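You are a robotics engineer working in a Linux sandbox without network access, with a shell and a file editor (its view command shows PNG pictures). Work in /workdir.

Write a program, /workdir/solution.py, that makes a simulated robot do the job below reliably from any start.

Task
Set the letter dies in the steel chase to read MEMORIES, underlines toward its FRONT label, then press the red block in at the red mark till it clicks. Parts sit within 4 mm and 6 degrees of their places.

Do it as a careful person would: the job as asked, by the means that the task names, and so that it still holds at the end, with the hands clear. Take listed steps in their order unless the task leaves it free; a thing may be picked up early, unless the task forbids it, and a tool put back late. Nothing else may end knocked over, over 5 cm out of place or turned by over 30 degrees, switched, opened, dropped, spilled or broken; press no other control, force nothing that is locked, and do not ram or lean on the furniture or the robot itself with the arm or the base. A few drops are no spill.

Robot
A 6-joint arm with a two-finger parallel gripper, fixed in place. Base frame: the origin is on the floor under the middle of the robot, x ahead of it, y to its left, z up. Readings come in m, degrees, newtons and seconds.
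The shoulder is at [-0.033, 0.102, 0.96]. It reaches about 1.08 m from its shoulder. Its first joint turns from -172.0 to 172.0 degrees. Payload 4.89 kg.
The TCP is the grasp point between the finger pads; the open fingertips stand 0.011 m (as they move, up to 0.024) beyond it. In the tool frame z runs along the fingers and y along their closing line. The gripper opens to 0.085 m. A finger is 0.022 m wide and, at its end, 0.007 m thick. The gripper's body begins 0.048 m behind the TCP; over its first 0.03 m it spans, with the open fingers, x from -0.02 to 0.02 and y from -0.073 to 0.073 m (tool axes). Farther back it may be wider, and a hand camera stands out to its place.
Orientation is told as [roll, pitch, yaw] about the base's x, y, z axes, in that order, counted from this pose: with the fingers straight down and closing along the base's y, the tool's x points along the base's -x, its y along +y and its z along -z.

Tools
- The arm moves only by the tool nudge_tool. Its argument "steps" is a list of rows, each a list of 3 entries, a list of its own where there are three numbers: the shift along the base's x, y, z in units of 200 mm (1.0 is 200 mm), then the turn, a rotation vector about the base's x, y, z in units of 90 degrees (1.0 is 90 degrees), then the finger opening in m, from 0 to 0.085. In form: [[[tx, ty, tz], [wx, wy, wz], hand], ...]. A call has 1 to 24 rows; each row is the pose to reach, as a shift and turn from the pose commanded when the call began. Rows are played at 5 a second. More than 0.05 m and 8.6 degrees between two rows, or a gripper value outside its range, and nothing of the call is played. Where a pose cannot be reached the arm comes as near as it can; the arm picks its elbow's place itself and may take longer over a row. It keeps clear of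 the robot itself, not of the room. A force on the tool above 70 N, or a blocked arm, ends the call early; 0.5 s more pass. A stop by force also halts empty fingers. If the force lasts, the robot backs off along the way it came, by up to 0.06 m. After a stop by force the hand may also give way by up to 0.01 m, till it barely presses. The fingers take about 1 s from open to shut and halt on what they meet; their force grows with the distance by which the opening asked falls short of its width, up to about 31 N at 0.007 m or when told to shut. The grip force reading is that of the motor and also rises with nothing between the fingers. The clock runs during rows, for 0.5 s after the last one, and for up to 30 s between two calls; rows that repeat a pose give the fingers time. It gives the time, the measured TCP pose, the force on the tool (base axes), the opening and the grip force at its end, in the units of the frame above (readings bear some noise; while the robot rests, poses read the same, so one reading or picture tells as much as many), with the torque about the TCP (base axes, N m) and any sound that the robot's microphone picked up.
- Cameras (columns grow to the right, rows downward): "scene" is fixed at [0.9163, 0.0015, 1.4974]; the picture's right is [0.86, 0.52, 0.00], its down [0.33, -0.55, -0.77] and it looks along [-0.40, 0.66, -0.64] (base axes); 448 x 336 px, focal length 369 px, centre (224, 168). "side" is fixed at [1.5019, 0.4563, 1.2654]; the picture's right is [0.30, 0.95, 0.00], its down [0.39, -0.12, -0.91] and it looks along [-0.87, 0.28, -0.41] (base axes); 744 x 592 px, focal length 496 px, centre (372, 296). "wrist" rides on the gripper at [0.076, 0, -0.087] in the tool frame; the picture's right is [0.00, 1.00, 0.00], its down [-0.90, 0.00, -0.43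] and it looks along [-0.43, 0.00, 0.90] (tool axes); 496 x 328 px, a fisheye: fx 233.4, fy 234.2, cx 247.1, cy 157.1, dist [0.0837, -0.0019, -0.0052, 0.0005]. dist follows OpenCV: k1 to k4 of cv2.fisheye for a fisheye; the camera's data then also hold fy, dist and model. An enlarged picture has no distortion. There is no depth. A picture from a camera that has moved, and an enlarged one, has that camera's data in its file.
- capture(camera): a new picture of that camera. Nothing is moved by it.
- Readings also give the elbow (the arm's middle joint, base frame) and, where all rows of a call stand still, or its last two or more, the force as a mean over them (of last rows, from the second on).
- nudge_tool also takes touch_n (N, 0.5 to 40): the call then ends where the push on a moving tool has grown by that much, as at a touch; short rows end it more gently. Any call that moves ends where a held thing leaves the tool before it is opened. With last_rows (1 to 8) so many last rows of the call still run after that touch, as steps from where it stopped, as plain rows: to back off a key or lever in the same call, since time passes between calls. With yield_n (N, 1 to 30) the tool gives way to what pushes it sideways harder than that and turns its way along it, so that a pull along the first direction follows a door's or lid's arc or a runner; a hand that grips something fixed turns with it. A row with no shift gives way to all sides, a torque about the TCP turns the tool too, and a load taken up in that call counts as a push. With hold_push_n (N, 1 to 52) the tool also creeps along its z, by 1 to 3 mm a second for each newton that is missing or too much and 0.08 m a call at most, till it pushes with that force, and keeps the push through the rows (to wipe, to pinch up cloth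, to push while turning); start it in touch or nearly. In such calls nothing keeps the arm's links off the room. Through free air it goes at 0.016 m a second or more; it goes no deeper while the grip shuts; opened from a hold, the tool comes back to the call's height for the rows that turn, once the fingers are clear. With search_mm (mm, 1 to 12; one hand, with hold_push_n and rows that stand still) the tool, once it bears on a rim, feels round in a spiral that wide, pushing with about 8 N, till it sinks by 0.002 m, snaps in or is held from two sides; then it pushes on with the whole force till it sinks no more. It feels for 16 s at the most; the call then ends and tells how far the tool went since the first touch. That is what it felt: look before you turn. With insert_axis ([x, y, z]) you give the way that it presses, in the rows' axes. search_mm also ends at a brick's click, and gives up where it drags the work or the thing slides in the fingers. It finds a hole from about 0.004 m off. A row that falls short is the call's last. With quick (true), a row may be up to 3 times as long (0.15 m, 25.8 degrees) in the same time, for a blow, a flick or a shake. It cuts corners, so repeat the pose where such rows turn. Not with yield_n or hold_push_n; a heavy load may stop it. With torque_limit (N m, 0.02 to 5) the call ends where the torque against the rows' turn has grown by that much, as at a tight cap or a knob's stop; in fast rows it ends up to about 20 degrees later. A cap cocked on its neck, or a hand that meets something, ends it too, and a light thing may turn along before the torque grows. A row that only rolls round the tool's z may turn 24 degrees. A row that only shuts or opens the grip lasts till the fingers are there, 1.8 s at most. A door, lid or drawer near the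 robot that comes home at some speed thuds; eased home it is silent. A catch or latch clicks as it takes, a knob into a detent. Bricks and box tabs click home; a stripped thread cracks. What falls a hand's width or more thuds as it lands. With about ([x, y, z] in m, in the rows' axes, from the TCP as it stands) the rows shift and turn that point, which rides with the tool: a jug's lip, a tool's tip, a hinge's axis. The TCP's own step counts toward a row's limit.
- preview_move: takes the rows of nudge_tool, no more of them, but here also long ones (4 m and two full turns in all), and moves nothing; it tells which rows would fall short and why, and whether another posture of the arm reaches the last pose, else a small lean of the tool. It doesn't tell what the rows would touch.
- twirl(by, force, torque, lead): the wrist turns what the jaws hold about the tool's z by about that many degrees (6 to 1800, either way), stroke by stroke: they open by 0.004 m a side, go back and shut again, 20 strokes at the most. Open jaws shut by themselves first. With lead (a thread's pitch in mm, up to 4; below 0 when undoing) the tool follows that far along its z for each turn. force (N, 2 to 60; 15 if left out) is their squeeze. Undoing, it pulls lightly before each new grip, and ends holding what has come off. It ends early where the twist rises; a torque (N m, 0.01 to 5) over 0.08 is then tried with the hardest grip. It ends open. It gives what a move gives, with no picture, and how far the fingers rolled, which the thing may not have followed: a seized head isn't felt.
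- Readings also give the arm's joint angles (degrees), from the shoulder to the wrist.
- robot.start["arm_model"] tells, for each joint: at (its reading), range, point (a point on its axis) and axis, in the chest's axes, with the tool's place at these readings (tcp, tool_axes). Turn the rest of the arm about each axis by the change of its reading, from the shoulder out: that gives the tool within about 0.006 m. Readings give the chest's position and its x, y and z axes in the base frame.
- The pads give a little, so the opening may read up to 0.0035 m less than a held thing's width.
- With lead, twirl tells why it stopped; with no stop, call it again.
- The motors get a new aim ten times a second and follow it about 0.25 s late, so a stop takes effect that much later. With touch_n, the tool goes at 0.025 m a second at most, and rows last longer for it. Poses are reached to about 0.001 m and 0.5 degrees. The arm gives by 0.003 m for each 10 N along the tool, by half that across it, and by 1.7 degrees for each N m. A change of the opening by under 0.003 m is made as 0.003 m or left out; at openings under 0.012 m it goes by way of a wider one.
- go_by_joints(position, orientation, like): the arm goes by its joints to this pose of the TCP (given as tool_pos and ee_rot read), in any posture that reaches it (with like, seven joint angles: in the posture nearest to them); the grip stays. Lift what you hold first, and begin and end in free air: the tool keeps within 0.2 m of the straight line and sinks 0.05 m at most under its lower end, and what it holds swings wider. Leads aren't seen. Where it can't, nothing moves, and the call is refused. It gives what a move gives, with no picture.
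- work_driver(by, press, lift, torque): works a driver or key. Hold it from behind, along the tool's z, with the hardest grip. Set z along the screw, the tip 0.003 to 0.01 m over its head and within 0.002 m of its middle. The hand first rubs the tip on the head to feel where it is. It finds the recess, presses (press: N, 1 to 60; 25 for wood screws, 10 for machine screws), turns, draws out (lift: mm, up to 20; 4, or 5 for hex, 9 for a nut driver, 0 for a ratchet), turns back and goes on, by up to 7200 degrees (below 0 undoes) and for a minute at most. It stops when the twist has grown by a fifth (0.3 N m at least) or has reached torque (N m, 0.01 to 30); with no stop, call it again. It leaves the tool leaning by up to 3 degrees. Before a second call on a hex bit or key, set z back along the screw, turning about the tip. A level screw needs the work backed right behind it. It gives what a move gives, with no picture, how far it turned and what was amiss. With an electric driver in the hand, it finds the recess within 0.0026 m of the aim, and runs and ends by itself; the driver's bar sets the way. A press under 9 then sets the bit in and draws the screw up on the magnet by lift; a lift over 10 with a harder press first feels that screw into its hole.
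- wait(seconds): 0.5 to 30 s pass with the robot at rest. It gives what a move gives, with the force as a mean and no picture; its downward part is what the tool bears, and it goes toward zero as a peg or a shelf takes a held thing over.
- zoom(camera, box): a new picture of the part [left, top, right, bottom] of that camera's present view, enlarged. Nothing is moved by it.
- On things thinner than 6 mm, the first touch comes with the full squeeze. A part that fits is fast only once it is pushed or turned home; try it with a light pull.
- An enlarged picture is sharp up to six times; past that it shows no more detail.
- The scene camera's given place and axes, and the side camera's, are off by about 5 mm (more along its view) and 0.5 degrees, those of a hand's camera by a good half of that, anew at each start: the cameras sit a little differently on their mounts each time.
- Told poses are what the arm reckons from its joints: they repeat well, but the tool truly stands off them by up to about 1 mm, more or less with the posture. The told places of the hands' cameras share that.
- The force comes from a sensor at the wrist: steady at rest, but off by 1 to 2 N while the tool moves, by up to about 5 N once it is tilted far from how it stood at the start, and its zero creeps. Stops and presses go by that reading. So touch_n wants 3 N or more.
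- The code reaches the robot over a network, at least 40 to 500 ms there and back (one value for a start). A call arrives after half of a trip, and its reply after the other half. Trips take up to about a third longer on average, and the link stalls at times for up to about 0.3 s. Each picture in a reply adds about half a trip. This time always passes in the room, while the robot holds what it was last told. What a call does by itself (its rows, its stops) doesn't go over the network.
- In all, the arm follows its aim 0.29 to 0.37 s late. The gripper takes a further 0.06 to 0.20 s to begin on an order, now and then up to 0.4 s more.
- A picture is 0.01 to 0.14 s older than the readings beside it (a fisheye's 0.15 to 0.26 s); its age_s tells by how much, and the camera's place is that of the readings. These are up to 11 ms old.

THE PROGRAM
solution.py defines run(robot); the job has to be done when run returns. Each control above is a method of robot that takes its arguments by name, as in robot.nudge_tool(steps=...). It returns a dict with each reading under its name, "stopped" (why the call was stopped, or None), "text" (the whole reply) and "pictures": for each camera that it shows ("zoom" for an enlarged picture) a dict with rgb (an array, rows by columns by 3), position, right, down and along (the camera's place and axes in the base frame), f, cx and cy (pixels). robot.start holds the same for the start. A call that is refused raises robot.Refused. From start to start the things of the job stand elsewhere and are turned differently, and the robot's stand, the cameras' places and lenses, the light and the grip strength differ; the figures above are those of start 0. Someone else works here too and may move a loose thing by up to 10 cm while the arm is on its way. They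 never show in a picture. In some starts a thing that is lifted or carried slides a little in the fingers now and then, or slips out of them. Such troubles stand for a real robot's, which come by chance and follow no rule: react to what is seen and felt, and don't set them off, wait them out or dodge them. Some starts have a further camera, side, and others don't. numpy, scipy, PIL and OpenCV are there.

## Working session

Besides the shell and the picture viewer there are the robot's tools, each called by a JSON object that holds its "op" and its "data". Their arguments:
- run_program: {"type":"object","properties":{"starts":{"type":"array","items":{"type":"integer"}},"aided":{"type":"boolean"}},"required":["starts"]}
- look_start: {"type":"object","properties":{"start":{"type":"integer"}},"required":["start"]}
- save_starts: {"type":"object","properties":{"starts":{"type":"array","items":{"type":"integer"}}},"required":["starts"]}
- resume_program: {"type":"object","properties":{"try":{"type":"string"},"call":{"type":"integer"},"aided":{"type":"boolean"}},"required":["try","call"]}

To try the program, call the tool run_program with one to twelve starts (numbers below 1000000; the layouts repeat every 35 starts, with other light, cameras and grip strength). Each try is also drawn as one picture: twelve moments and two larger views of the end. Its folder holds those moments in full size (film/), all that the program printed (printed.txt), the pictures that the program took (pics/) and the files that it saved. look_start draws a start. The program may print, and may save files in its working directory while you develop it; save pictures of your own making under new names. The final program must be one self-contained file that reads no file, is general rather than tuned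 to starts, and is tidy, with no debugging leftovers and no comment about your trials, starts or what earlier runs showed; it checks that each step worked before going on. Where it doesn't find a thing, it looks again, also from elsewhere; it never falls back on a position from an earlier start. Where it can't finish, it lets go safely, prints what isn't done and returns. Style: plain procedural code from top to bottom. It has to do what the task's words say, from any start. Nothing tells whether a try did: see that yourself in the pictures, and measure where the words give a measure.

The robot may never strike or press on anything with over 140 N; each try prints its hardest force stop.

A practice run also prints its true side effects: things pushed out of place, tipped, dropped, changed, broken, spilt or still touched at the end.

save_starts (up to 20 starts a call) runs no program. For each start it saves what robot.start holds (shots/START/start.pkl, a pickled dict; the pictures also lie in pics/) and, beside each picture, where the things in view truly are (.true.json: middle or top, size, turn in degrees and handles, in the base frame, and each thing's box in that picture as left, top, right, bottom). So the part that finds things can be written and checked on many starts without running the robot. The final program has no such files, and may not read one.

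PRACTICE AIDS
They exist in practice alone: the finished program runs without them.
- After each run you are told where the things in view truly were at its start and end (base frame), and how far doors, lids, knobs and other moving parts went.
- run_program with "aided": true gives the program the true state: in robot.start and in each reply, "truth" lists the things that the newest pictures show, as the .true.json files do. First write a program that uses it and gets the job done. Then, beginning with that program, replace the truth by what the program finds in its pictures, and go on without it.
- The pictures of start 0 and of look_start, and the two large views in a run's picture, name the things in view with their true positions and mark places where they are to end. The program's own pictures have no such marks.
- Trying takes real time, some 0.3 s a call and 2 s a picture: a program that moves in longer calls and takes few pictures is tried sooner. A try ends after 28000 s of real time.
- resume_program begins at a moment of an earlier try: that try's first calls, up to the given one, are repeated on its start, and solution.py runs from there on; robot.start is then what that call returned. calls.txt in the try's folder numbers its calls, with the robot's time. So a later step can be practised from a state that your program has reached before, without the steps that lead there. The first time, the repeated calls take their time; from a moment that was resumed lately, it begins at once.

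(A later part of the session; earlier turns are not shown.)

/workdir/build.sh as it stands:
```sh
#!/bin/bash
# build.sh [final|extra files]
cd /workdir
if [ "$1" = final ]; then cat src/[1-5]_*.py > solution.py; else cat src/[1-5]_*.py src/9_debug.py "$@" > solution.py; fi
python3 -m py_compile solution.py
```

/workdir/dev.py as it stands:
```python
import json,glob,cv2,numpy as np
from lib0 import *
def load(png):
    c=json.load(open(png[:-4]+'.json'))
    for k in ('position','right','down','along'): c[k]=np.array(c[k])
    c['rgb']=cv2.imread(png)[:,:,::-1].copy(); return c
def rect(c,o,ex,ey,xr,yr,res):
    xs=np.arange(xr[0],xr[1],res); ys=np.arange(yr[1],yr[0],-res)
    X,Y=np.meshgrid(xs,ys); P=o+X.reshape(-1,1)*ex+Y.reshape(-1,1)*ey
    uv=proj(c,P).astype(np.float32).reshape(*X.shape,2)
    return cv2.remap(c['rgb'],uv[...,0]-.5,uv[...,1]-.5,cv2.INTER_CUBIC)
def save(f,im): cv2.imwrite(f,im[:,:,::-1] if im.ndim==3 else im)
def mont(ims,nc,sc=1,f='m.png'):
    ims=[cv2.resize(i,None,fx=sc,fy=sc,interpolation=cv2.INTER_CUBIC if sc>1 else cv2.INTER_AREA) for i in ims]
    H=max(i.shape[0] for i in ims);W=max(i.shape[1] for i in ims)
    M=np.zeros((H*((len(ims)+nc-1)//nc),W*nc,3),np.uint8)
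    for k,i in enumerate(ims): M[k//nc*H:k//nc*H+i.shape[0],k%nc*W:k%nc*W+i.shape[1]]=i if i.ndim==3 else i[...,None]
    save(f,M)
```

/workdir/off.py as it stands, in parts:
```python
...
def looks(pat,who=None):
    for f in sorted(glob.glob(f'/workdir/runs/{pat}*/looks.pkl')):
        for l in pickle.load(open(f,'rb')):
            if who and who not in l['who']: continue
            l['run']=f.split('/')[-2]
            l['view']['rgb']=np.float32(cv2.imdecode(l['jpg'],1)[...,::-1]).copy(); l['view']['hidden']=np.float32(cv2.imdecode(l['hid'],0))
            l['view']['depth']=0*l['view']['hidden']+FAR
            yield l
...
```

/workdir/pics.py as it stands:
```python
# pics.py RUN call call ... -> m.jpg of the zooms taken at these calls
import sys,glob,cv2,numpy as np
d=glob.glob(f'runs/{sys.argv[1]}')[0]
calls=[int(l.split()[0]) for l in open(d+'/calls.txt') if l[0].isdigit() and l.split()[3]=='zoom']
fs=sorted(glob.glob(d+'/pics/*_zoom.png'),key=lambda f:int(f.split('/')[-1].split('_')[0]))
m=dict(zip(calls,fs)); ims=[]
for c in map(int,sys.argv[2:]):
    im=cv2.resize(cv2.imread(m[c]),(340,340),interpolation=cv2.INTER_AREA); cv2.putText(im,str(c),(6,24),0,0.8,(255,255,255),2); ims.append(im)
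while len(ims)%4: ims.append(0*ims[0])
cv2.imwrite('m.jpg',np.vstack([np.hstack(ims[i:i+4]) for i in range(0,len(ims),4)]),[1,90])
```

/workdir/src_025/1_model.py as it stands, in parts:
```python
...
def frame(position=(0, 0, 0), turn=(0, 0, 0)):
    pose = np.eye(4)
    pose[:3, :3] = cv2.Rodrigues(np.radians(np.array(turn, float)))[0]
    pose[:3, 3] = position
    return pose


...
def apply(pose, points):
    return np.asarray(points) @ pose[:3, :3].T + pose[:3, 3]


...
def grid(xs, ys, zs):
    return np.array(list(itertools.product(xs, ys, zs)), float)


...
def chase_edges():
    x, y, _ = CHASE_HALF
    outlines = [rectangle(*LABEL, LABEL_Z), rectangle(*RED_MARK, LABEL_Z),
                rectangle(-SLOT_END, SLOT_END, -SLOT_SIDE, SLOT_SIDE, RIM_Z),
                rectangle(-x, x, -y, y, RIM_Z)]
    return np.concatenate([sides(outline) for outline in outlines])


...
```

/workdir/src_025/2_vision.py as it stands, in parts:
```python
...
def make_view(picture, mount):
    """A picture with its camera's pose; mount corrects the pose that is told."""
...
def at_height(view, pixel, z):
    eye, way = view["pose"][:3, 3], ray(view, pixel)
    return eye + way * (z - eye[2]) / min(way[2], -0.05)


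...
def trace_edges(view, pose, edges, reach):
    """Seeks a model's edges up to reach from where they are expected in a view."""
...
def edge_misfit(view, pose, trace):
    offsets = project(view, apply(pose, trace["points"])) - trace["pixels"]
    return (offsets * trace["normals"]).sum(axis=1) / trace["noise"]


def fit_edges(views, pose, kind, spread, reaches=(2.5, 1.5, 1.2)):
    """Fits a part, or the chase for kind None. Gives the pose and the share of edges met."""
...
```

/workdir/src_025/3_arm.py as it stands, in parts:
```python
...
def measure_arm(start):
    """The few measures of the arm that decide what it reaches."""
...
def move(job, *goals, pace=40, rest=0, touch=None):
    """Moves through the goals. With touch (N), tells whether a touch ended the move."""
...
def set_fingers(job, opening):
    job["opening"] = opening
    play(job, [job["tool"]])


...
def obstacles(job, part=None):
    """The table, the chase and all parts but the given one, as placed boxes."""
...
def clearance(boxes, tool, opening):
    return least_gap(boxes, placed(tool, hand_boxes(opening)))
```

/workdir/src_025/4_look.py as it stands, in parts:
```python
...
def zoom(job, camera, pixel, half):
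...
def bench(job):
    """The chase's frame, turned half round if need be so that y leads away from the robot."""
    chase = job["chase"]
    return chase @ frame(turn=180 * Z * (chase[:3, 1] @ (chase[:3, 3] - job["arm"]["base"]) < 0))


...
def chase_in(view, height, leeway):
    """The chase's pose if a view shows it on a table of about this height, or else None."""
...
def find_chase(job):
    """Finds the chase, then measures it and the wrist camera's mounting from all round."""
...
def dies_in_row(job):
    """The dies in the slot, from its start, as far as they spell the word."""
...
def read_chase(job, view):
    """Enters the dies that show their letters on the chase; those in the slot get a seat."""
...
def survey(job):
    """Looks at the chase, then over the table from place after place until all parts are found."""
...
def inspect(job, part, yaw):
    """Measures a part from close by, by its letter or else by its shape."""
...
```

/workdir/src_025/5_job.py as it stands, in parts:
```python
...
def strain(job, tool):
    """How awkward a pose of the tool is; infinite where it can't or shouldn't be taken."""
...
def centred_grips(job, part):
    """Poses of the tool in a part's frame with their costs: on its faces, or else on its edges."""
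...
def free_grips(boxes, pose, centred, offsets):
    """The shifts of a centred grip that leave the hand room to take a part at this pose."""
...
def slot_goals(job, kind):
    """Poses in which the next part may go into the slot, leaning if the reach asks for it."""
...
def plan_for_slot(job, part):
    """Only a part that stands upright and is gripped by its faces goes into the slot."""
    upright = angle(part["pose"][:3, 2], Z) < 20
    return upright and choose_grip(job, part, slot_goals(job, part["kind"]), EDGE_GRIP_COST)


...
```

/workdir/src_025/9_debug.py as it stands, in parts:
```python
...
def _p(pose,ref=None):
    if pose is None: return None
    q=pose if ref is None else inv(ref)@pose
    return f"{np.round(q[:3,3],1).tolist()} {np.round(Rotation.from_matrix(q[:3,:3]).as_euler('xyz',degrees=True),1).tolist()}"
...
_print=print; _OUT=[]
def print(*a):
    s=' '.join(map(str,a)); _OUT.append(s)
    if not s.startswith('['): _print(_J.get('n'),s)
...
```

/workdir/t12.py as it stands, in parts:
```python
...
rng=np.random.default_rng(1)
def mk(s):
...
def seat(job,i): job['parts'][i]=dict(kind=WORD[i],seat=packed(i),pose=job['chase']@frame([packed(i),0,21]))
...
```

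```bash
cd /workdir && cat > probe_lib.py <<'E'

def probe_setup(robot):
    global truth_of, show
    job = dict(robot=robot, mount=frame(), parts=[], misses=[], failed_grips=[], held=None, clicks=0, closed=0)
    job['arm']=measure_arm(robot.start) if 'arm_model' in robot.start else None
    note(job, robot.start); job['opening']=0
    job['last']=robot.start
    T=robot.start.get('truth') or []
    if not any('block' in t['name'] for t in T) or not any('chase' in t['name'] for t in T):
        T=robot.capture(camera='wrist')['truth']; job['last']=dict(robot.start,truth=T)
    ch=[t for t in T if 'chase' in t['name']][0]
    job['chase']=frame([ch['centre'][0]*1000,ch['centre'][1]*1000,760],ch['yaw']*Z)
    return job
_note=note
def note(job,reply):
    job['last']=reply; _note(job,reply)
def show(job,tag):
    w=job['last']; T=w.get('truth') or []; C=inv(job['chase'])
    loc=lambda p: np.round(apply(C,np.array(p)*1000),1).tolist()
    q=C@job['tool']@frame(turn=180*Y)
    extra=[l for l in w['text'].split('\n') if not l.startswith(('time','tool_pos','ee_rot','wrist_','mean force','width','gripper_f','joint','elbow','chest'))]
    print(tag,'tip',np.round(apply(C@job['tool'],FINGERTIP*Z),1).tolist(),np.round(Rotation.from_matrix(q[:3,:3]).as_euler('xyz',degrees=True),1).tolist(),'w',round(job['width'],1),'F',np.round(C[:3,:3]@w['wrist_force'],1).tolist(),
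          [(t['name'][-5:],loc(t['centre']),t.get('tilt')) for t in T if 'block' in t['name'] or 'letter die' in t['name'] and t.get('tilt',0)>2],[e[:110] for e in extra])
E
cat > probe_body.py <<'E'
def run(robot):
    job=probe_setup(robot); show(job,'start')
    robot.zoom(camera='wrist',box=[187,140,307,260])
    set_fingers(job, job["width"] + 5); show(job,'open')
    robot.zoom(camera='wrist',box=[187,140,307,260])
    back = job["tool"] @ frame(-7 * Z)
    tips = grid([0], [-job["width"] / 2, job["width"] / 2], [FINGERTIP])
    way = -SLOT_SIDE - apply(inv(bench(job)) @ back, tips)[:, 1].min()
    print('way',way)
    move(job, back, pace=2, touch=6); show(job,'back')
    robot.zoom(camera='wrist',box=[187,140,307,260])
    for k in (1/3,2/3,1):
        move(job, frame(k*way * bench(job)[:3, 1]) @ back, pace=2, rest=2, touch=6); show(job,round(k,2))
        robot.zoom(camera='wrist',box=[187,140,307,260])
E
cat src/[1-5]_*.py probe_lib.py probe_body.py > solution.py
```

```text
(no output)
```

{"op": "resume_program", "data": {"try": "025_start2044", "call": 277, "aided": true}}

```text
start 2044: the program ran to its end; ended at 566 s after 11 calls; force stops 0; side effects: quoin is still touched; picture: runs/027_start2044/film.png
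truly, at the start (base frame, m): steel chase middle [0.786, 0.649, 0.769], turned -48.0 degrees; letter die middle [0.771, 0.44, 0.773], turned -47.0 degrees; letter die middle [0.743, 0.584, 0.773], turned -103.0 degrees; letter die middle [0.658, 0.606, 0.773], turned -46.0 degrees; letter die middle [0.692, 0.652, 0.773], turned 79.0 degrees; letter die middle [0.561, 0.612, 0.773], turned 115.0 degrees; letter die middle [0.651, 0.48, 0.773], turned -135.0 degrees; letter die middle [0.628, 0.541, 0.773], turned 56.0 degrees; letter die middle [0.579, 0.663, 0.773], turned 4.0 degrees; locking block middle [0.726, 0.487, 0.768], turned 71.0 degrees
truly, at the end (base frame, m): steel chase middle [0.786, 0.649, 0.769], turned -48.0 degrees; letter die middle [0.764, 0.674, 0.781], turned -48.0 degrees; letter die middle [0.753, 0.685, 0.781], turned -48.0 degrees; letter die middle [0.743, 0.698, 0.781], turned -48.0 degrees; letter die middle [0.775, 0.662, 0.781], turned -48.0 degrees; letter die middle [0.786, 0.65, 0.781], turned -48.0 degrees; letter die middle [0.796, 0.638, 0.781], turned -48.0 degrees; letter die middle [0.807, 0.626, 0.781], turned -48.0 degrees; letter die middle [0.817, 0.614, 0.781], turned -48.0 degrees; locking block middle [0.827, 0.599, 0.786], turned 132.0 degrees; card tag middle [1.016, 0.808, 0.761], turned -52.0 degrees; card tag middle [1.067, 0.753, 0.761], turned -47.0 degrees; card tag middle [0.971, 0.87, 0.761], turned -46.0 degrees; card tag middle [1.172, 0.475, 0.825], turned -60.0 degrees; large tulle bow middle [1.155, 0.462, 0.956], its own corners [[1.185, 0.413, 0.947], [1.146, 0.471, 0.978], [1.134, 0.482, 0.924], [1.126, 0.507, 0.932]], 33% lying open; tulle piece middle [0.904, 0.965, 0.763], its own corners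 [[0.834, 0.977, 0.76], [0.909, 0.9, 0.76], [0.972, 0.952, 0.76], [0.898, 1.03, 0.76]], 100% lying open
truly, parts that move: album cover turns from 0 (shut) to 255 (open) degrees: 24.8 at the start, 24.8 to 24.8 on the way, 24.8 at the end; striped album page turns from 0 (shut) to 255 (open) degrees: 9.3 at the start, 9.3 to 9.3 on the way, 9.3 at the end; flowered album page turns from 0 (shut) to 255 (open) degrees: 9.6 at the start, 9.6 to 9.6 on the way, 9.6 at the end
start tip [68.3, -3.8, 29.3] [16.1, 0.0, -0.0] w 22.1 F [-0.2, 0.4, 0.9] [('block', [63.8, -2.3, 26.0], 16)] ['stopped in row 11: the force on the tool changed by as much as was asked; the commanded pose now lies on the r']
open tip [68.2, -3.9, 28.8] [16.0, 0.0, -0.0] w 26.9 F [0.1, -0.5, 0.8] [('block', [63.8, -2.3, 26.0], 26)] []
way 7.419473069539334
back tip [67.6, -5.9, 35.7] [16.0, 0.0, -0.0] w 26.9 F [0.9, -0.3, -0.3] [('block', [64.6, -3.0, 26.0], 23)] []
0.33 tip [68.3, -3.8, 36.4] [16.0, 0.0, -0.0] w 26.9 F [0.4, -2.1, 2.8] [('block', [64.6, -3.0, 26.0], 23)] []
0.67 tip [68.4, -3.8, 36.5] [15.7, 0.1, -0.0] w 26.9 F [0.4, -0.3, 1.3] [('block', [64.6, -3.0, 26.0], 24)] ['stopped in row 3: the force on the tool changed by as much as was asked; the commanded pose now lies on the ro']
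1 tip [68.2, -2.6, 37.4] [15.8, 0.1, -0.0] w 26.9 F [0.1, 0.1, 1.3] [('block', [64.6, -3.0, 26.0], 24)] ['stopped in row 3: the force on the tool changed by as much as was asked; the commanded pose now lies on the ro']
```

```bash
cd /workdir; python - <<'E'
L=[l.split() for l in open(f'runs/025_start2006/calls.txt') if l[0].isdigit()]
out=''
for l in L[100:300]:
    n=int(l[0])
    if n%100==1: out+=f'\n{n:4d} {l[1]:>7}s '
    out+='z' if l[3]=='zoom' else '.'
    if n%10==0: out+=' '
print(out); z=[int(l[0]) for l in L if l[3]=='zoom' and 165<int(l[0])<260]; print(z)
E
```

```text
 101   200.5s z......z.z ....z..... .z......z. z....z.... ..z......z .z.....z.. ...z....z. .....z.... ..z.z..... .z.z.z.zzz 
 201   407.2s .z....z... ..z....z.. ...z....z. ....z....z .....z.... z.....z... .z.....z.. ..z.....z. ...z.....z ....z..... 
[169, 176, 183, 185, 192, 194, 196, 198, 199, 200, 202, 207, 213, 218, 224, 229, 235, 240, 246, 251, 257]
```

```bash
cd /workdir && python pics.py 025_start2006 183 185 192 213
```

```text
(no output)
```

View /workdir/m.jpg

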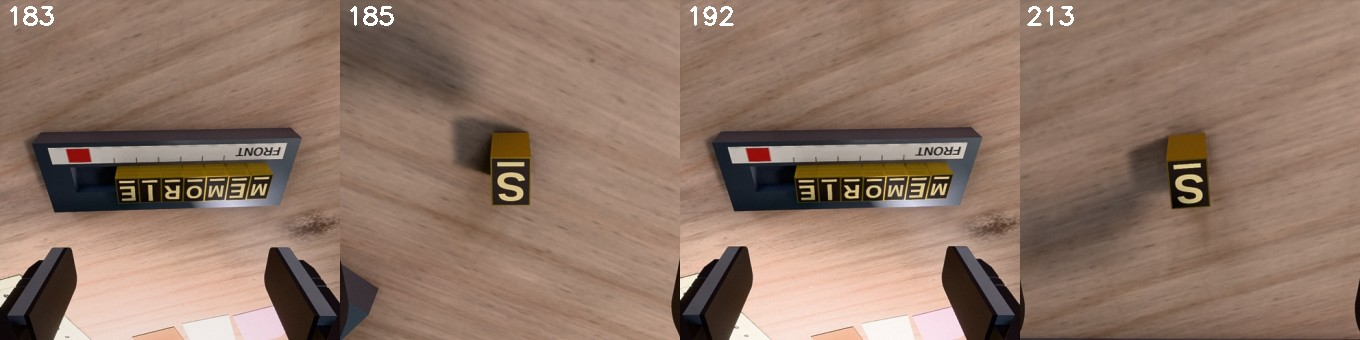

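```bash
cd /workdir && cat ed.py; cat tab.py | head -30; ls shots | tr '\n' ' '; cat t13.py | head -40
```

```text
import re,glob
def setdef(name,new):
    for f in sorted(glob.glob('/workdir/src/[1-5]_*.py')):
        s=open(f).read()
        m=re.search(r'^def '+name+r'\(.*?(?=^def |^# ---|\Z)',s,re.S|re.M)
        if m:
            open(f,'w').write(s[:m.start()]+(new.strip('\n')+'\n\n\n' if new else '')+s[m.end():]); return
    raise KeyError(name)
def sub(a,b):
    n=0
    for f in sorted(glob.glob('/workdir/src/[1-59]_*.py')):
        s=open(f).read(); n+=s.count(a); open(f,'w').write(s.replace(a,b))
    assert n>=1,a
    if n>1: print('multiple',n,a)
import json,pickle,glob,numpy as np
def things(s):
    th={}
    for f in sorted(glob.glob(f'shots/{s}/pics/*.true.json')):
        for t in json.load(open(f))['things']: th[(t['name'],tuple(t['centre']))]=t
    return list(th.values())
if __name__=='__main__':
  for s in range(35):
    d=pickle.load(open(f'shots/{s}/start.pkl','rb')); th=things(s)
    b=np.array(d['arm_model']['point'][0][:2]); ch=[t for t in th if t['name']=='steel chase'][0]
    c=np.array(ch['centre'][:2]); y=np.radians(ch['yaw']); E=np.array([[np.cos(y),np.sin(y)],[-np.sin(y),np.cos(y)]])
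    P=np.array([t['centre'][:2] for t in th if t['name']=='letter die']+[t['centre'][:2] for t in th if t['name']=='locking block']); L=(P-c)@E.T
    D=np.linalg.norm(P[:,None]-P,axis=2)+np.eye(len(P)); r=np.linalg.norm(P-b,axis=1)
    gap=np.linalg.norm(np.maximum(np.abs(L)-[.095,.031],0),axis=1).min()
    print(s,b,'slot r',np.round([np.linalg.norm(c+k*.065*E[0]-b) for k in(-1,1)],3),'skew',round((np.degrees(y-np.arctan2(*(c-b)[::-1]))+180)%180-90),'die r',r[:8].min().round(2),r[:8].max().round(3),'blk',r[8].round(3),'sep',D.min().round(3),'gap',gap.round(3),'x',L[:,0].min().round(2),L[:,0].max().round(2),'y',L[:,1].min().round(2),L[:,1].max().round(2))
0 1 10 11 12 13 14 15 16 17 18 19 2 20 21 22 23 24 25 26 27 28 29 3 30 31 32 33 34 35 36 37 38 39 4 5 6 7 8 9 exec(open('t12.py').read().split("if __name__")[0])
from collections import Counter
def rest(job,pose,way,boxes):
    for k in range(400):
        q=frame(0.25*way)@pose
        if least_gap(boxes,placed(q,PART_BOX[None]))<=1e-6: break
        pose=q
    return pose
for mode in('tilt','tilt'):
    c=Counter(); T=0
    for it in range(24):
        s=int(rng.integers(35)); job=mk(s); n=int(rng.integers(1,8)); ch=job['chase']
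        for i in range(n): seat(job,i)
        part=job['parts'][n]; part['kind']=UNREAD
        Q=frame(turn=Rotation.create_group('O').as_rotvec(degrees=True)[rng.integers(24)])
        B=np.concatenate([placed(ch,chase_boxes()),np.delete(obstacles(job,part),1,0)])
        if mode in('tilt','inslot'):
            p=frame(turn=(mode=='tilt')*rng.uniform(20,70)*X)@Q; p[:3,3]=[packed(n-1)+8+PART_HALF@np.abs(p[0,:3])+rng.uniform(.8,5),rng.uniform(-3,3)*(mode=='tilt'),70]
            p=rest(job,ch@p,-Z,B)
        elif mode=='rim':
            sg=rng.choice([-1,1]); p=frame(turn=rng.uniform(0,360)*Z)@Q; p[:3,3]=[packed(n-1)-rng.uniform(0,10),sg*30,RIM_Z+1+PART_HALF@np.abs(p[2,:3])]
            p=frame(-Z)@rest(job,ch@p,-sg*ch[:3,1],B)
        else:
            sg=rng.choice([-1,1]); p=frame(turn=rng.uniform(0,360)*Z)@Q; h=1+PART_HALF@np.abs(p[2,:3])
            if mode=='wall': p[:3,3]=apply(ch,[rng.uniform(-70,70),sg*52,h])
            else: p[:3,3]=job['parts'][n+1]['pose'][:3,3]+sg*ch[:3,1]*34; p[2,3]=760+h
            p=frame(-Z)@rest(job,p,-sg*ch[:3,1],B)
        part['pose']=p; t=time.time(); r=route(job,part,WORD[n]); T=max(T,time.time()-t)
        c[r.split('W')[0].split('n')[0]]+=1
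        if 'O' in r: print(mode,s,r,_p(p,ch))
    print(mode,dict(c),round(T))
```

```bash
cd /workdir && ./build.sh && sed -n 1,22p t12.py | cut -c1-220 && python tab.py | awk '{print $1,$6,$7,$8,$9,$10,$11,$12}' | tr '\n' ';' && cat > t20.py <<'E'
exec(open('t12.py').read().split("if __name__")[0])
for s in (11,14):
  for it in range(8):
    job=mk(s)
    for i in range(7): seat(job,i)
    d=job['parts'][6]; sl=rng.uniform(0,2); yw=rng.uniform(-2.5,2.5); d['seat']+=sl; d['pose']=d['pose']@frame(sl*X,yw*Z)
    p=plan_for_slot(job,job['parts'][7])
    _print(s,round(sl,1),round(yw,1),p and (_p(p['goal'],job['chase']),p['width']))
E
python t20.py
```

```text
exec(open('off.py').read())
from tab import things
rng=np.random.default_rng(1)
def mk(s):
    d=pickle.load(open(f'shots/{s}/start.pkl','rb')); th=things(s)
    job=dict(arm=measure_arm(d),clicks=0,parts=[],misses=[],failed_grips=[]); note(job,d); job['eye']=inv(job['tool'])@make_view(d['pictures']['wrist'],frame())['told']
    ch=[t for t in th if t['name']=='steel chase'][0]; job['chase']=frame([*1000*np.array(ch['centre'][:2]),760],ch['yaw']*Z)
    dies=[t for t in th if t['name']=='letter die']
    job['parts']=[dict(kind=k,pose=frame([*1000*np.array(t['centre'][:2]),773],t['yaw']*Z)) for k,t in zip(WORD,dies)]
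    b=[t for t in th if t['name']=='locking block'][0]
    job['parts'].append(dict(kind=BLOCK,pose=frame(1000*np.array(b['centre']),b['yaw']*Z)@frame(turn=b['tilt']*-Y)))
    pl=[p['pose'][:3,3] for p in job['parts']]+list(apply(job['chase'],grid((-1,1),(-1,1),[0])*CHASE_HALF)); job['ground']=cv2.convexHull(np.float32(pl)[:,:2].copy())
    return job
def seat(job,i): job['parts'][i]=dict(kind=WORD[i],seat=packed(i),pose=job['chase']@frame([packed(i),0,21]))
def route(job,part,kind):
    out=''
    for k in range(5):
        if part['kind']==UNREAD and part['pose'][2,2]>.99 and not over_chase(job,part['pose'][:3,3]): part['kind']=kind
        r=part['kind']!=UNREAD and plan_for_slot(job,part)
        if r:
            l=round(angle(r['goal'][:3,2],Z)); t=round(angle((r['goal']@r['grip'])[:3,2],-Z))
            return out+('W' if r['width']>19 else 'n')+(str(t) if t else '')+(f'L{l}' if l else '')+('!' if r['cost']>20 else '')
0 r [0.827 0.85 ] skew 10 die;1 r [0.881 0.909] skew 12 die r;2 r [0.81 0.87] skew 28 die r;3 r [0.858 0.917] skew 27 die r;4 r [0.891 0.835] skew -26 die r;5 r [0.789 0.765] skew -11 die r;6 r [0.823 0.8 ] skew -10 die;7 r [0.801 0.761] skew -18 die r;8 r [0.802 0.768] skew -16 die r;9 r [0.803 0.836] skew 15 die r;10 r [0.822 0.869] skew 21 die r;11 r [0.984 0.952] skew -14 die r;12 r [0.896 0.877] skew -8 die r;13 r [0.879 0.932] skew 24 die r;14 r [0.976 0.976] skew 0 die r;15 r [0.854 0.842] skew -5 die r;16 r [0.882 0.855] skew -12 die r;17 r [0.799 0.813] skew 6 die r;18 r [0.775 0.787] skew 6 die r;19 r [0.898 0.925] skew 12 die r;20 r [0.793 0.818] skew 11 die r;21 r [0.929 0.859] skew -33 die r;22 r [0.885 0.852] skew -15 die r;23 r [0.83 0.83] skew 0 die r;24 r [0.819 0.814] skew -2 die r;25 r [0.907 0.923] skew 7 die r;26 r [0.795 0.761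] skew -15 die r;27 r [0.871 0.833] skew -17 die r;28 r [0.815 0.847] skew 14 die r;29 r [0.836 0.791] skew 21 die r;30 r [0.861 0.854] skew -3 die r;31 r [0.808 0.837] skew 13 die r;32 r [0.838 0.88 ] skew 19 die;33 r [0.867 0.902] skew 16 die r;34 r [0.799 0.82 ] skew 9 die;Traceback (most recent call last):
  File "/workdir/t20.py", line 8, in <module>
    _print(s,round(sl,1),round(yw,1),p and (_p(p['goal'],job['chase']),p['width']))
    ^^^^^^
NameError: name '_print' is not defined. Did you mean: 'print'?
```

```bash
cd /workdir && sed -i 's/_print/print/' t20.py && python t20.py
```

```text
11 1.0 2.3 ('[63.7, 0.0, 21.0] [0.0, 0.0, 0.0]', np.float64(16.0))
11 0.3 2.2 ('[63.0, 0.0, 21.0] [0.0, 0.0, 0.0]', np.float64(16.0))
11 0.6 -0.4 ('[63.3, 0.0, 21.0] [0.0, 0.0, 0.0]', np.float64(16.0))
11 1.7 -0.5 ('[64.3, 0.0, 21.0] [0.0, 0.0, 0.0]', np.float64(16.0))
11 1.1 -2.4 ('[63.8, 0.0, 21.0] [0.0, 0.0, 0.0]', np.float64(16.0))
11 1.5 0.2 ('[64.2, 0.0, 21.0] [0.0, 0.0, 0.0]', np.float64(16.0))
11 0.7 1.4 ('[63.4, 0.0, 21.0] [0.0, 0.0, 0.0]', np.float64(16.0))
11 0.6 -0.2 ('[63.3, 0.0, 21.0] [0.0, 0.0, 0.0]', np.float64(16.0))
14 0.3 -0.5 ('[63.0, 0.0, 21.0] [0.0, 0.0, -0.0]', np.float64(16.0))
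14 0.4 -1.2 ('[63.1, 0.0, 21.0] [0.0, 0.0, -0.0]', np.float64(16.0))
14 1.5 -1.1 ('[64.2, 0.0, 21.0] [0.0, 0.0, -0.0]', np.float64(16.0))
14 1.0 2.4 ('[63.7, 0.0, 21.0] [0.0, 0.0, -0.0]', np.float64(16.0))
14 1.9 1.1 ('[64.3, 0.0, 21.0] [0.0, 0.0, -0.0]', np.float64(16.0))
14 1.1 -1.1 ('[63.8, 0.0, 21.0] [0.0, 0.0, -0.0]', np.float64(16.0))
14 0.3 2.3 ('[63.0, 0.0, 21.0] [0.0, 0.0, -0.0]', np.float64(16.0))
14 1.0 -1.9 ('[63.7, 0.0, 21.0] [0.0, 0.0, -0.0]', np.float64(16.0))
```

```bash
cd /workdir && cat > t20.py <<'E'
exec(open('t12.py').read().split("if __name__")[0])
import json,glob
d='runs/025_start2006'
calls=[int(l.split()[0]) for l in open(d+'/calls.txt') if l[0].isdigit() and l.split()[3]=='zoom']
m=dict(zip(calls,sorted(glob.glob(d+'/pics/*_zoom.png'),key=lambda f:int(f.split('/')[-1].split('_')[0]))))
job=mk(11); S=job['parts'][7]; S['pose']=frame([667,566,773],-75*Z); job['parts']=job['parts'][7:]
v=make_view(dict(json.load(open(m[192][:-3]+'json')),rgb=cv2.imread(m[192])[...,::-1]),frame())
job['chase']=chase_in(v,760,15); S['pose'][2,3]=job['chase'][2,3]+13
read_chase(job,v); print([(p['kind'],_p(p['pose'],job['chase'])) for p in dies_in_row(job)][-2:]); print(plan_for_slot(job,S))
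for yw in (2,2.5,3,3.5):
    job=mk(11)
    for i in range(7): seat(job,i)
    job['parts'][6]['pose']=job['parts'][6]['pose']@frame(turn=yw*Z); job['parts'][7]['pose']=frame([667,566,773],-75*Z)
    print(yw,bool(plan_for_slot(job,job['parts'][7])))
E
python t20.py 2>&1 | cut -c1-300 | tail -12
```

```text
       [ 0.        ,  0.        ,  0.        ,  1.        ]]), 'width': np.float64(16.0), 'opening': np.float64(28.0), 'goal': array([[ 4.38769282e-01,  8.98599754e-01,  0.00000000e+00,
         8.22714857e+02],
       [-8.98599754e-01,  4.38769282e-01,  0.00000000e+00,
         5.73097625e+02],
       [ 0.00000000e+00,  0.00000000e+00,  1.00000000e+00,
         7.82914391e+02],
       [ 0.00000000e+00,  0.00000000e+00,  0.00000000e+00,
         1.00000000e+00]])}
2 True
2.5 True
3 True
3.5 True
```

```bash
cd /workdir && cat > t21.py <<'E'
exec(open('off.py').read())
import json,glob
d='runs/025_start2006'
calls=[int(l.split()[0]) for l in open(d+'/calls.txt') if l[0].isdigit() and l.split()[3]=='zoom']
m=dict(zip(calls,sorted(glob.glob(d+'/pics/*_zoom.png'),key=lambda f:int(f.split('/')[-1].split('_')[0]))))
load=lambda f: dict(json.load(open(f[:-3]+'json')),rgb=cv2.imread(f)[...,::-1])
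class Rb:
    start=pickle.load(open('shots/11/start.pkl','rb')); q=list(calls)
    def zoom(s,**k): s.n=s.q.pop(0); return dict(pictures=dict(zoom=load(m[s.n])))
robot=Rb(); robot.start['pictures']={f.split('_')[-1][:-4]:load(f) for f in glob.glob(d+'/pics/000_*.png')}
def move(job,*goals,**k): job['tool']=goals[-1]
job = dict(robot=robot, arm=measure_arm(robot.start), mount=frame(), opening=WIDE,chase=None, parts=[], misses=[], failed_grips=[], held=None, clicks=0, closed=0)
note(job, robot.start); job["home"] = job["tool"][:3, 3]; job["lens"] = make_view(robot.start["pictures"]["wrist"], frame()); job["eye"] = inv(job["tool"]) @ job["lens"]["told"]
find_chase(job); print(robot.n,_p(job['chase']))
robot.q=[c for c in calls if c>=192]
survey(job); print(robot.n,[(p['kind'],_p(p['pose'],job['chase'])) for p in job['parts'] if p.get('seat',99)>20])
S=[p for p in job['parts'] if p['kind']=='S'][0]
for c in (202,213):
    robot.q=[c]; S['pose'][:3,3]=at_height(make_view(load(m[c]),job['mount']),[248,248],773); S=inspect(job,S,0); print(c,_p(S['pose']),bool(plan_for_slot(job,S)))
pickle.dump({k:v for k,v in job.items() if k!='robot'},open('job2006.pkl','wb'))
E
python t21.py 2>&1 | cut -c1-600 | tail -8
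```

```text
Traceback (most recent call last):
  File "/workdir/t21.py", line 14, in <module>
    find_chase(job); print(robot.n,_p(job['chase']))
    ~~~~~~~~~~^^^^^
  File "<string>", line 803, in find_chase
  File "<string>", line 736, in aim_camera
  File "<string>", line 608, in within_reach
RuntimeError: a place is out of reach
```

```bash
cd /workdir && cat runs/025_start2006/pics/001_zoom.json 2>/dev/null | tr -d ' \n' | cut -c1-400; echo; ls runs/025_start2006/pics | sort -n | grep png | head -8 | tr '\n' ' '; ls runs/025_start2006/pics | grep -c zoom.png; grep -c zoom runs/025_start2006/calls.txt; head -24 runs/025_start2006/calls.txt | awk '{printf "%s%s ",$1,($4=="zoom"?"z":"")}'; echo; cat off.py | head -5 | cut -c1-200; sed -i 's/^find_chase(job); /import traceback\ntry: find_chase(job)\nfinally: /' t21.py; python t21.py 2>&1 | head -1
```

```text
{"position":[1.0001,0.2412,1.7765],"right":[0.8071,0.5904,0.0],"down":[0.4796,-0.6556,-0.5833],"along":[-0.3444,0.4708,-0.8123],"f":677.3,"cx":224.0,"cy":168.0,"age_s":0.095}

000_scene.png 000_side.png 000_wrist.png 001_zoom.png 002_zoom.png 003_zoom.png 004_zoom.png 007_zoom.png 260
260
1z 2z 3z 4z 5 6z 7 8z 9 10z 11 12z 13 14z 15 16z 17 18z 19 20z 21 22z 23z 24z 
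import glob,pickle,time,sys,copy
exec(''.join(open(f).read() for f in sorted(glob.glob('/workdir/src/[1-5]_*.py'))))
from dev import mont
import warnings; warnings.filterwarnings('ignore',message='Gimbal')
def _p(pose,ref=None):
12 [797.3, 629.1, 762.1] [0.0, 0.0, -64.0]
```

```bash
cd /workdir && sed -i "s/robot.start\['pictures'\]={\(.*\)000_\*.png')}/robot.start['pictures'].update({\1000_s*.png')})/" t21.py && python t21.py 2>&1 | cut -c1-700 | tail -6; cat runs/025_start2006/pics/000_wrist.json | tr -d ' \n' | cut -c1-60; echo; cat shots/11/pics/*wrist.json | tr -d ' \n' | cut -c1-60; echo; python - <<'E'
import pickle
for s in (0,35,1,36,2,37,11,14): 
    d=pickle.load(open(f'/workdir/shots/{s}/start.pkl','rb')); print(s,d['chest position'],d['tool_pos'],d['arm_model']['point'][0])
E
```

```text
14 [794.8, 626.1, 763.6] [0.0, 0.0, -64.1]
200 [('E', '[31.7, 0.0, 21.0] [0.0, 0.0, 0.1]'), ('S', '[-7.1, -145.2, 13.0] [0.0, 0.0, 42.0]'), ('red block', '[186.5, -44.4, 11.0] [0.0, 0.0, 64.2]')]
202 [660.5, 570.1, 776.6] [0.0, 0.0, -22.2] False
213 [668.1, 565.3, 776.6] [0.0, 0.0, -59.5] False
{"position":[0.4491,0.3182,1.1903],"right":[0.0009,1.0,0.0],

{"position":[0.0175,0.5141,1.1808],"right":[0.0005,1.0,0.000

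0 [-0.0001, -0.0, 0.9598] [0.3341, 0.4328, 1.0706] [0.06, 0.0, 0.0]
35 [-0.0002, -0.0, 0.9599] [0.4773, 0.2827, 1.0385] [0.06, 0.0, 0.0]
1 [-0.0001, -0.0, 0.96] [0.2422, 0.4654, 1.051] [0.06, 0.0, 0.0]
36 [0.0001, 0.0002, 0.96] [0.1157, 0.4479, 1.0651] [0.06, 0.0, 0.0]
2 [0.0, 0.0, 0.9599] [0.3067, 0.4273, 1.0225] [0.06, 0.0, 0.0]
37 [0.0001, 0.0, 0.96] [0.4318, 0.3571, 1.0258] [0.06, 0.0, 0.0]
11 [0.0, -0.0, 0.96] [0.0932, 0.5136, 1.0971] [0.06, 0.0, 0.0]
14 [-0.0001, -0.0001, 0.96] [0.5655, 0.1844, 1.0252] [0.06, 0.0, 0.0]
```

```bash
cd /workdir; cat > t22.py <<'E'
exec(open('off.py').read())
job=pickle.load(open('job2006.pkl','rb')); S=[p for p in job['parts'] if p['kind']=='S'][0]
print(_p(job['mount']),[(p['kind'],round(p['seat'],1)) for p in dies_in_row(job)])
boxes=obstacles(job,S); c,goal=slot_goals(job,'S')[6]; print(_p(goal,job['chase']))
n=0
for taking,g in sorted(centred_grips(job,S),key=lambda o:o[0]):
    if abs(g[0,1])>.999 and strain(job,goal@g)<1e9 and n<4:
        n+=1; P=list(free_grips(boxes,S['pose'],g,np.outer((0,4.5,-4.5,8,-8),g[:3,0])))
        print(round(taking),round(strain(job,goal@g)),len(P),sorted({round(clearance(boxes,goal@p['grip'],16),1) for p in P})[-3:])
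E
python t22.py | cut -c1-300
```

```text
[-1.2, -0.6, -2.9] [0.0, -0.4, 0.1] [('M', np.float64(-65.2)), ('E', np.float64(-49.3)), ('M', np.float64(-33.2)), ('O', np.float64(-17.2)), ('R', np.float64(-1.2)), ('I', np.float64(14.8)), ('E', np.float64(30.9))]
[62.9, 0.0, 21.0] [0.0, 0.0, 0.0]
28 15 30 [np.float64(0.9), np.float64(1.3), np.float64(1.8)]
34 20 30 [np.float64(1.1), np.float64(1.4), np.float64(1.8)]
40 25 30 [np.float64(0.3), np.float64(1.7), np.float64(1.8)]
46 30 30 [np.float64(0.9), np.float64(1.4), np.float64(1.8)]
```

```bash
cd /workdir; for f in runs/01[489]_*/log.txt; do s=$(echo $f | sed 's/.*start\([0-9]*\).*/\1/'); echo -n "$s L$((s%35)): "; grep -m1 fit_mount $f | sed 's/.*fit_mount//; s/cpu.*//'; done
```

```text
46 L11:  [-2.7, 3.0, -4.8] [0.1, 0.1, -0.2] [795.3, 627.2, 764.4] [0.0, 0.0, -64.1] 0.90 
49 L14:  [-3.2, 0.6, -11.2] [0.4, 0.3, 0.2] [786.2, 649.0, 760.4] [0.0, 0.0, -48.3] 0.98 
54 L19:  [-1.1, 2.0, -5.2] [0.3, 0.0, 0.1] [803.0, 523.5, 761.1] [0.0, 0.0, -42.7] 0.94 
56 L21:  [-0.3, 1.7, -4.0] [0.1, 0.1, 0.4] [756.8, 556.6, 761.0] [0.0, 0.0, -84.6] 0.96 
81 L11:  [-2.1, 3.0, -8.6] [-0.2, 0.3, 0.0] [795.3, 626.8, 760.3] [0.0, 0.0, -64.0] 0.87 
84 L14:  [-0.6, 1.6, -2.7] [0.3, -0.1, 0.6] [785.7, 648.4, 760.9] [0.0, 0.0, -48.6] 0.98 
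108 L3:  [-2.8, 1.1, 0.2] [0.1, 0.2, -0.4] [791.3, 501.0, 761.0] [0.0, 0.0, -29.0] 0.99 
144 L4:  [2.2, 1.6, 4.4] [0.5, -0.2, 0.2] [766.4, 493.1, 761.3] [0.0, 0.0, -81.3] 0.98 
181 L6:  [-0.8, -0.4, -5.7] [0.3, 0.1, -0.2] [684.9, 514.5, 760.1] [0.0, 0.0, -61.0] 0.99 
217 L7:  [-1.1, -1.6, 0.1] [0.0, 0.1, -0.1] [673.9, 479.6, 761.0] [0.0, 0.0, -70.2] 0.98 
253 L8:  [-3.6, 2.8, -2.4] [0.3, 0.0, 0.1] [567.0, 596.0, 760.5] [0.0, 0.0, -56.5] 0.98 
289 L9:  [2.1, 2.4, -5.9] [0.2, -0.1, -0.1] [584.7, 626.3, 760.7] [0.0, 0.0, -25.2] 0.98 
325 L10:  [-1.4, -2.4, -1.6] [-0.2, 0.2, -0.1] [671.0, 580.6, 760.9] [0.0, 0.0, -24.7] 0.97 
362 L12:  [1.1, 0.0, 2.0] [0.4, 0.1, -0.0] [752.6, 550.1, 760.6] [0.0, 0.0, -60.2] 0.98 
400 L15:  [1.4, 1.3, -1.8] [0.2, -0.1, 0.3] [750.9, 487.2, 761.6] [0.0, 0.0, -60.1] 0.98 
436 L16:  [2.7, 2.7, -2.0] [0.4, -0.2, -0.5] [796.0, 456.5, 759.4] [0.0, 0.0, -70.0] 0.98 
472 L17:  [-1.5, 0.7, -5.0] [0.4, -0.4, 0.0] [641.6, 556.1, 762.2] [0.0, 0.0, -39.8] 0.97 
508 L18:  [-3.9, 1.6, -6.2] [0.0, -0.3, 0.3] [678.1, 472.2, 760.3] [0.0, 0.0, -47.6] 0.98 
11 L11:  [0.5, 3.3, -2.3] [0.1, 0.0, -0.0] [795.7, 626.6, 760.9] [0.0, 0.0, -64.3] 0.99 
20 L20:  [-1.3, 0.6, -4.4] [0.2, -0.2, -0.0] [741.5, 425.8, 760.8] [0.0, 0.0, -47.2] 0.96 
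22 L22:  [-3.4, 2.6, -2.2] [0.3, -0.2, -0.4] [762.2, 507.8, 760.1] [0.0, 0.0, -68.7] 0.97 
25 L25:  [-0.3, 0.3, -2.3] [-0.1, 0.2, 0.1] [753.3, 594.2, 759.7] [0.0, 0.0, -41.4] 0.89 
```

```bash
cd /workdir && cat > t23.py <<'E'
src=open('t21.py').read().split("import traceback")[0]; exec(src)
_fm=fit_mount; G={}
def fit_mount(v,c): G['a']=(v,c); return _fm(v,c)
find_chase(job); sets=[G['a']]
for run in ('014_start46','014_start81','019_start25','018_start472'):
    L=[l for l in pickle.load(open(f'runs/{run}/looks.pkl','rb')) if 'find_chase' in l['who'] and 'look' in l['who']]
    V=[dict(l['view'],rgb=np.float32(cv2.imdecode(l['jpg'],1)[...,::-1]),hidden=np.float32(cv2.imdecode(l['hid'],0))) for l in L]
    for v in V: v['depth']=0*v['hidden']+FAR
    C=[chase_in(v,l['job']['chase'][2,3],15 if i else 60) for i,(v,l) in enumerate(zip(V,L))]
    sets.append(([v for v,c in zip(V,C) if c is not None],[c for c in C if c is not None]))
pickle.dump(sets,open('calsets.pkl','wb'))
for V,C in sets:
    m,c,met=_fm(V,C); print(_p(m),_p(c),round(met,2))
    for v,p in zip(V,C):
        w=dict(v,pose=v['told']@m); t=trace_edges(v,p,chase_edges(),.8)
        print('   ',np.round(v['pose'][:3,2],2),_p(w['pose']@inv(v['pose'])@p,c),'own',round(fit_edges([v],p,None,[1,1,1,0,0,1],(1.5,))[1],2),'joint',round(np.mean(np.abs(edge_misfit(w,c,t))<2.5),2))
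E
python t23.py 2>&1 | cut -c1-200 | head -19
```

```text
[-1.2, -0.6, -2.9] [0.0, -0.4, 0.1] [794.8, 626.1, 763.6] [0.0, 0.0, -64.1] 0.93
    [ 0.52  0.25 -0.82] [0.0, -0.0, 0.0] [-0.0, -0.3, -0.3] own 0.72 joint 0.97
    [ 0.04  0.53 -0.84] [-0.0, 0.1, -0.3] [0.3, -0.1, 0.1] own 0.91 joint 0.96
    [ 0.51  0.53 -0.68] [0.7, -0.2, 0.3] [0.1, -0.2, -0.2] own 0.85 joint 0.9
    [ 0.47  0.08 -0.88] [-0.1, -0.1, 0.2] [-0.3, -0.2, -0.1] own 0.86 joint 0.97
    [ 0.29 -0.27 -0.92] [-0.8, -0.2, 0.1] [-0.4, 0.1, -0.1] own 0.92 joint 0.86
[-3.0, 2.8, -4.5] [0.1, 0.1, -0.2] [795.5, 627.2, 764.3] [0.0, 0.0, -64.1] 0.97
    [ 0.52  0.25 -0.81] [-0.0, -0.0, -0.1] [-0.1, -0.0, -0.1] own 0.73 joint 0.98
    [ 0.05  0.53 -0.85] [-0.0, 0.1, -0.4] [-0.0, -0.1, -0.0] own 0.9 joint 0.95
    [ 0.52  0.52 -0.68] [-0.1, -0.6, 0.6] [-0.0, -0.1, -0.1] own 0.85 joint 0.99
    [ 0.48  0.08 -0.88] [0.0, 0.0, -0.1] [0.0, 0.0, 0.0] own 0.86 joint 0.98
[-2.2, 3.1, -8.7] [-0.2, 0.3, -0.1] [795.3, 626.9, 760.3] [0.0, 0.0, -63.9] 0.97
    [ 0.53  0.25 -0.81] [0.0, 0.4, -0.4] [0.2, 0.2, 0.1] own 0.84 joint 0.98
    [ 0.04  0.53 -0.85] [0.0, -0.0, -0.1] [-0.2, 0.2, 0.1] own 0.91 joint 0.96
    [ 0.52  0.53 -0.67] [-0.0, 0.2, -0.1] [0.1, 0.2, 0.2] own 0.84 joint 0.97
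    [ 0.47  0.08 -0.88] [0.0, 0.2, -0.1] [0.3, 0.0, -0.0] own 0.91 joint 0.96
[-0.2, 0.3, -2.4] [-0.1, 0.2, 0.1] [753.3, 594.1, 759.7] [0.0, 0.0, -41.4] 0.89
    [ 0.38  0.43 -0.81] [0.1, 0.6, -0.8] [0.1, 0.2, 0.2] own 0.84 joint 0.96
    [-0.19  0.4  -0.89] [0.3, 0.0, -1.0] [-0.2, 0.1, 0.2] own 0.91 joint 0.79
```

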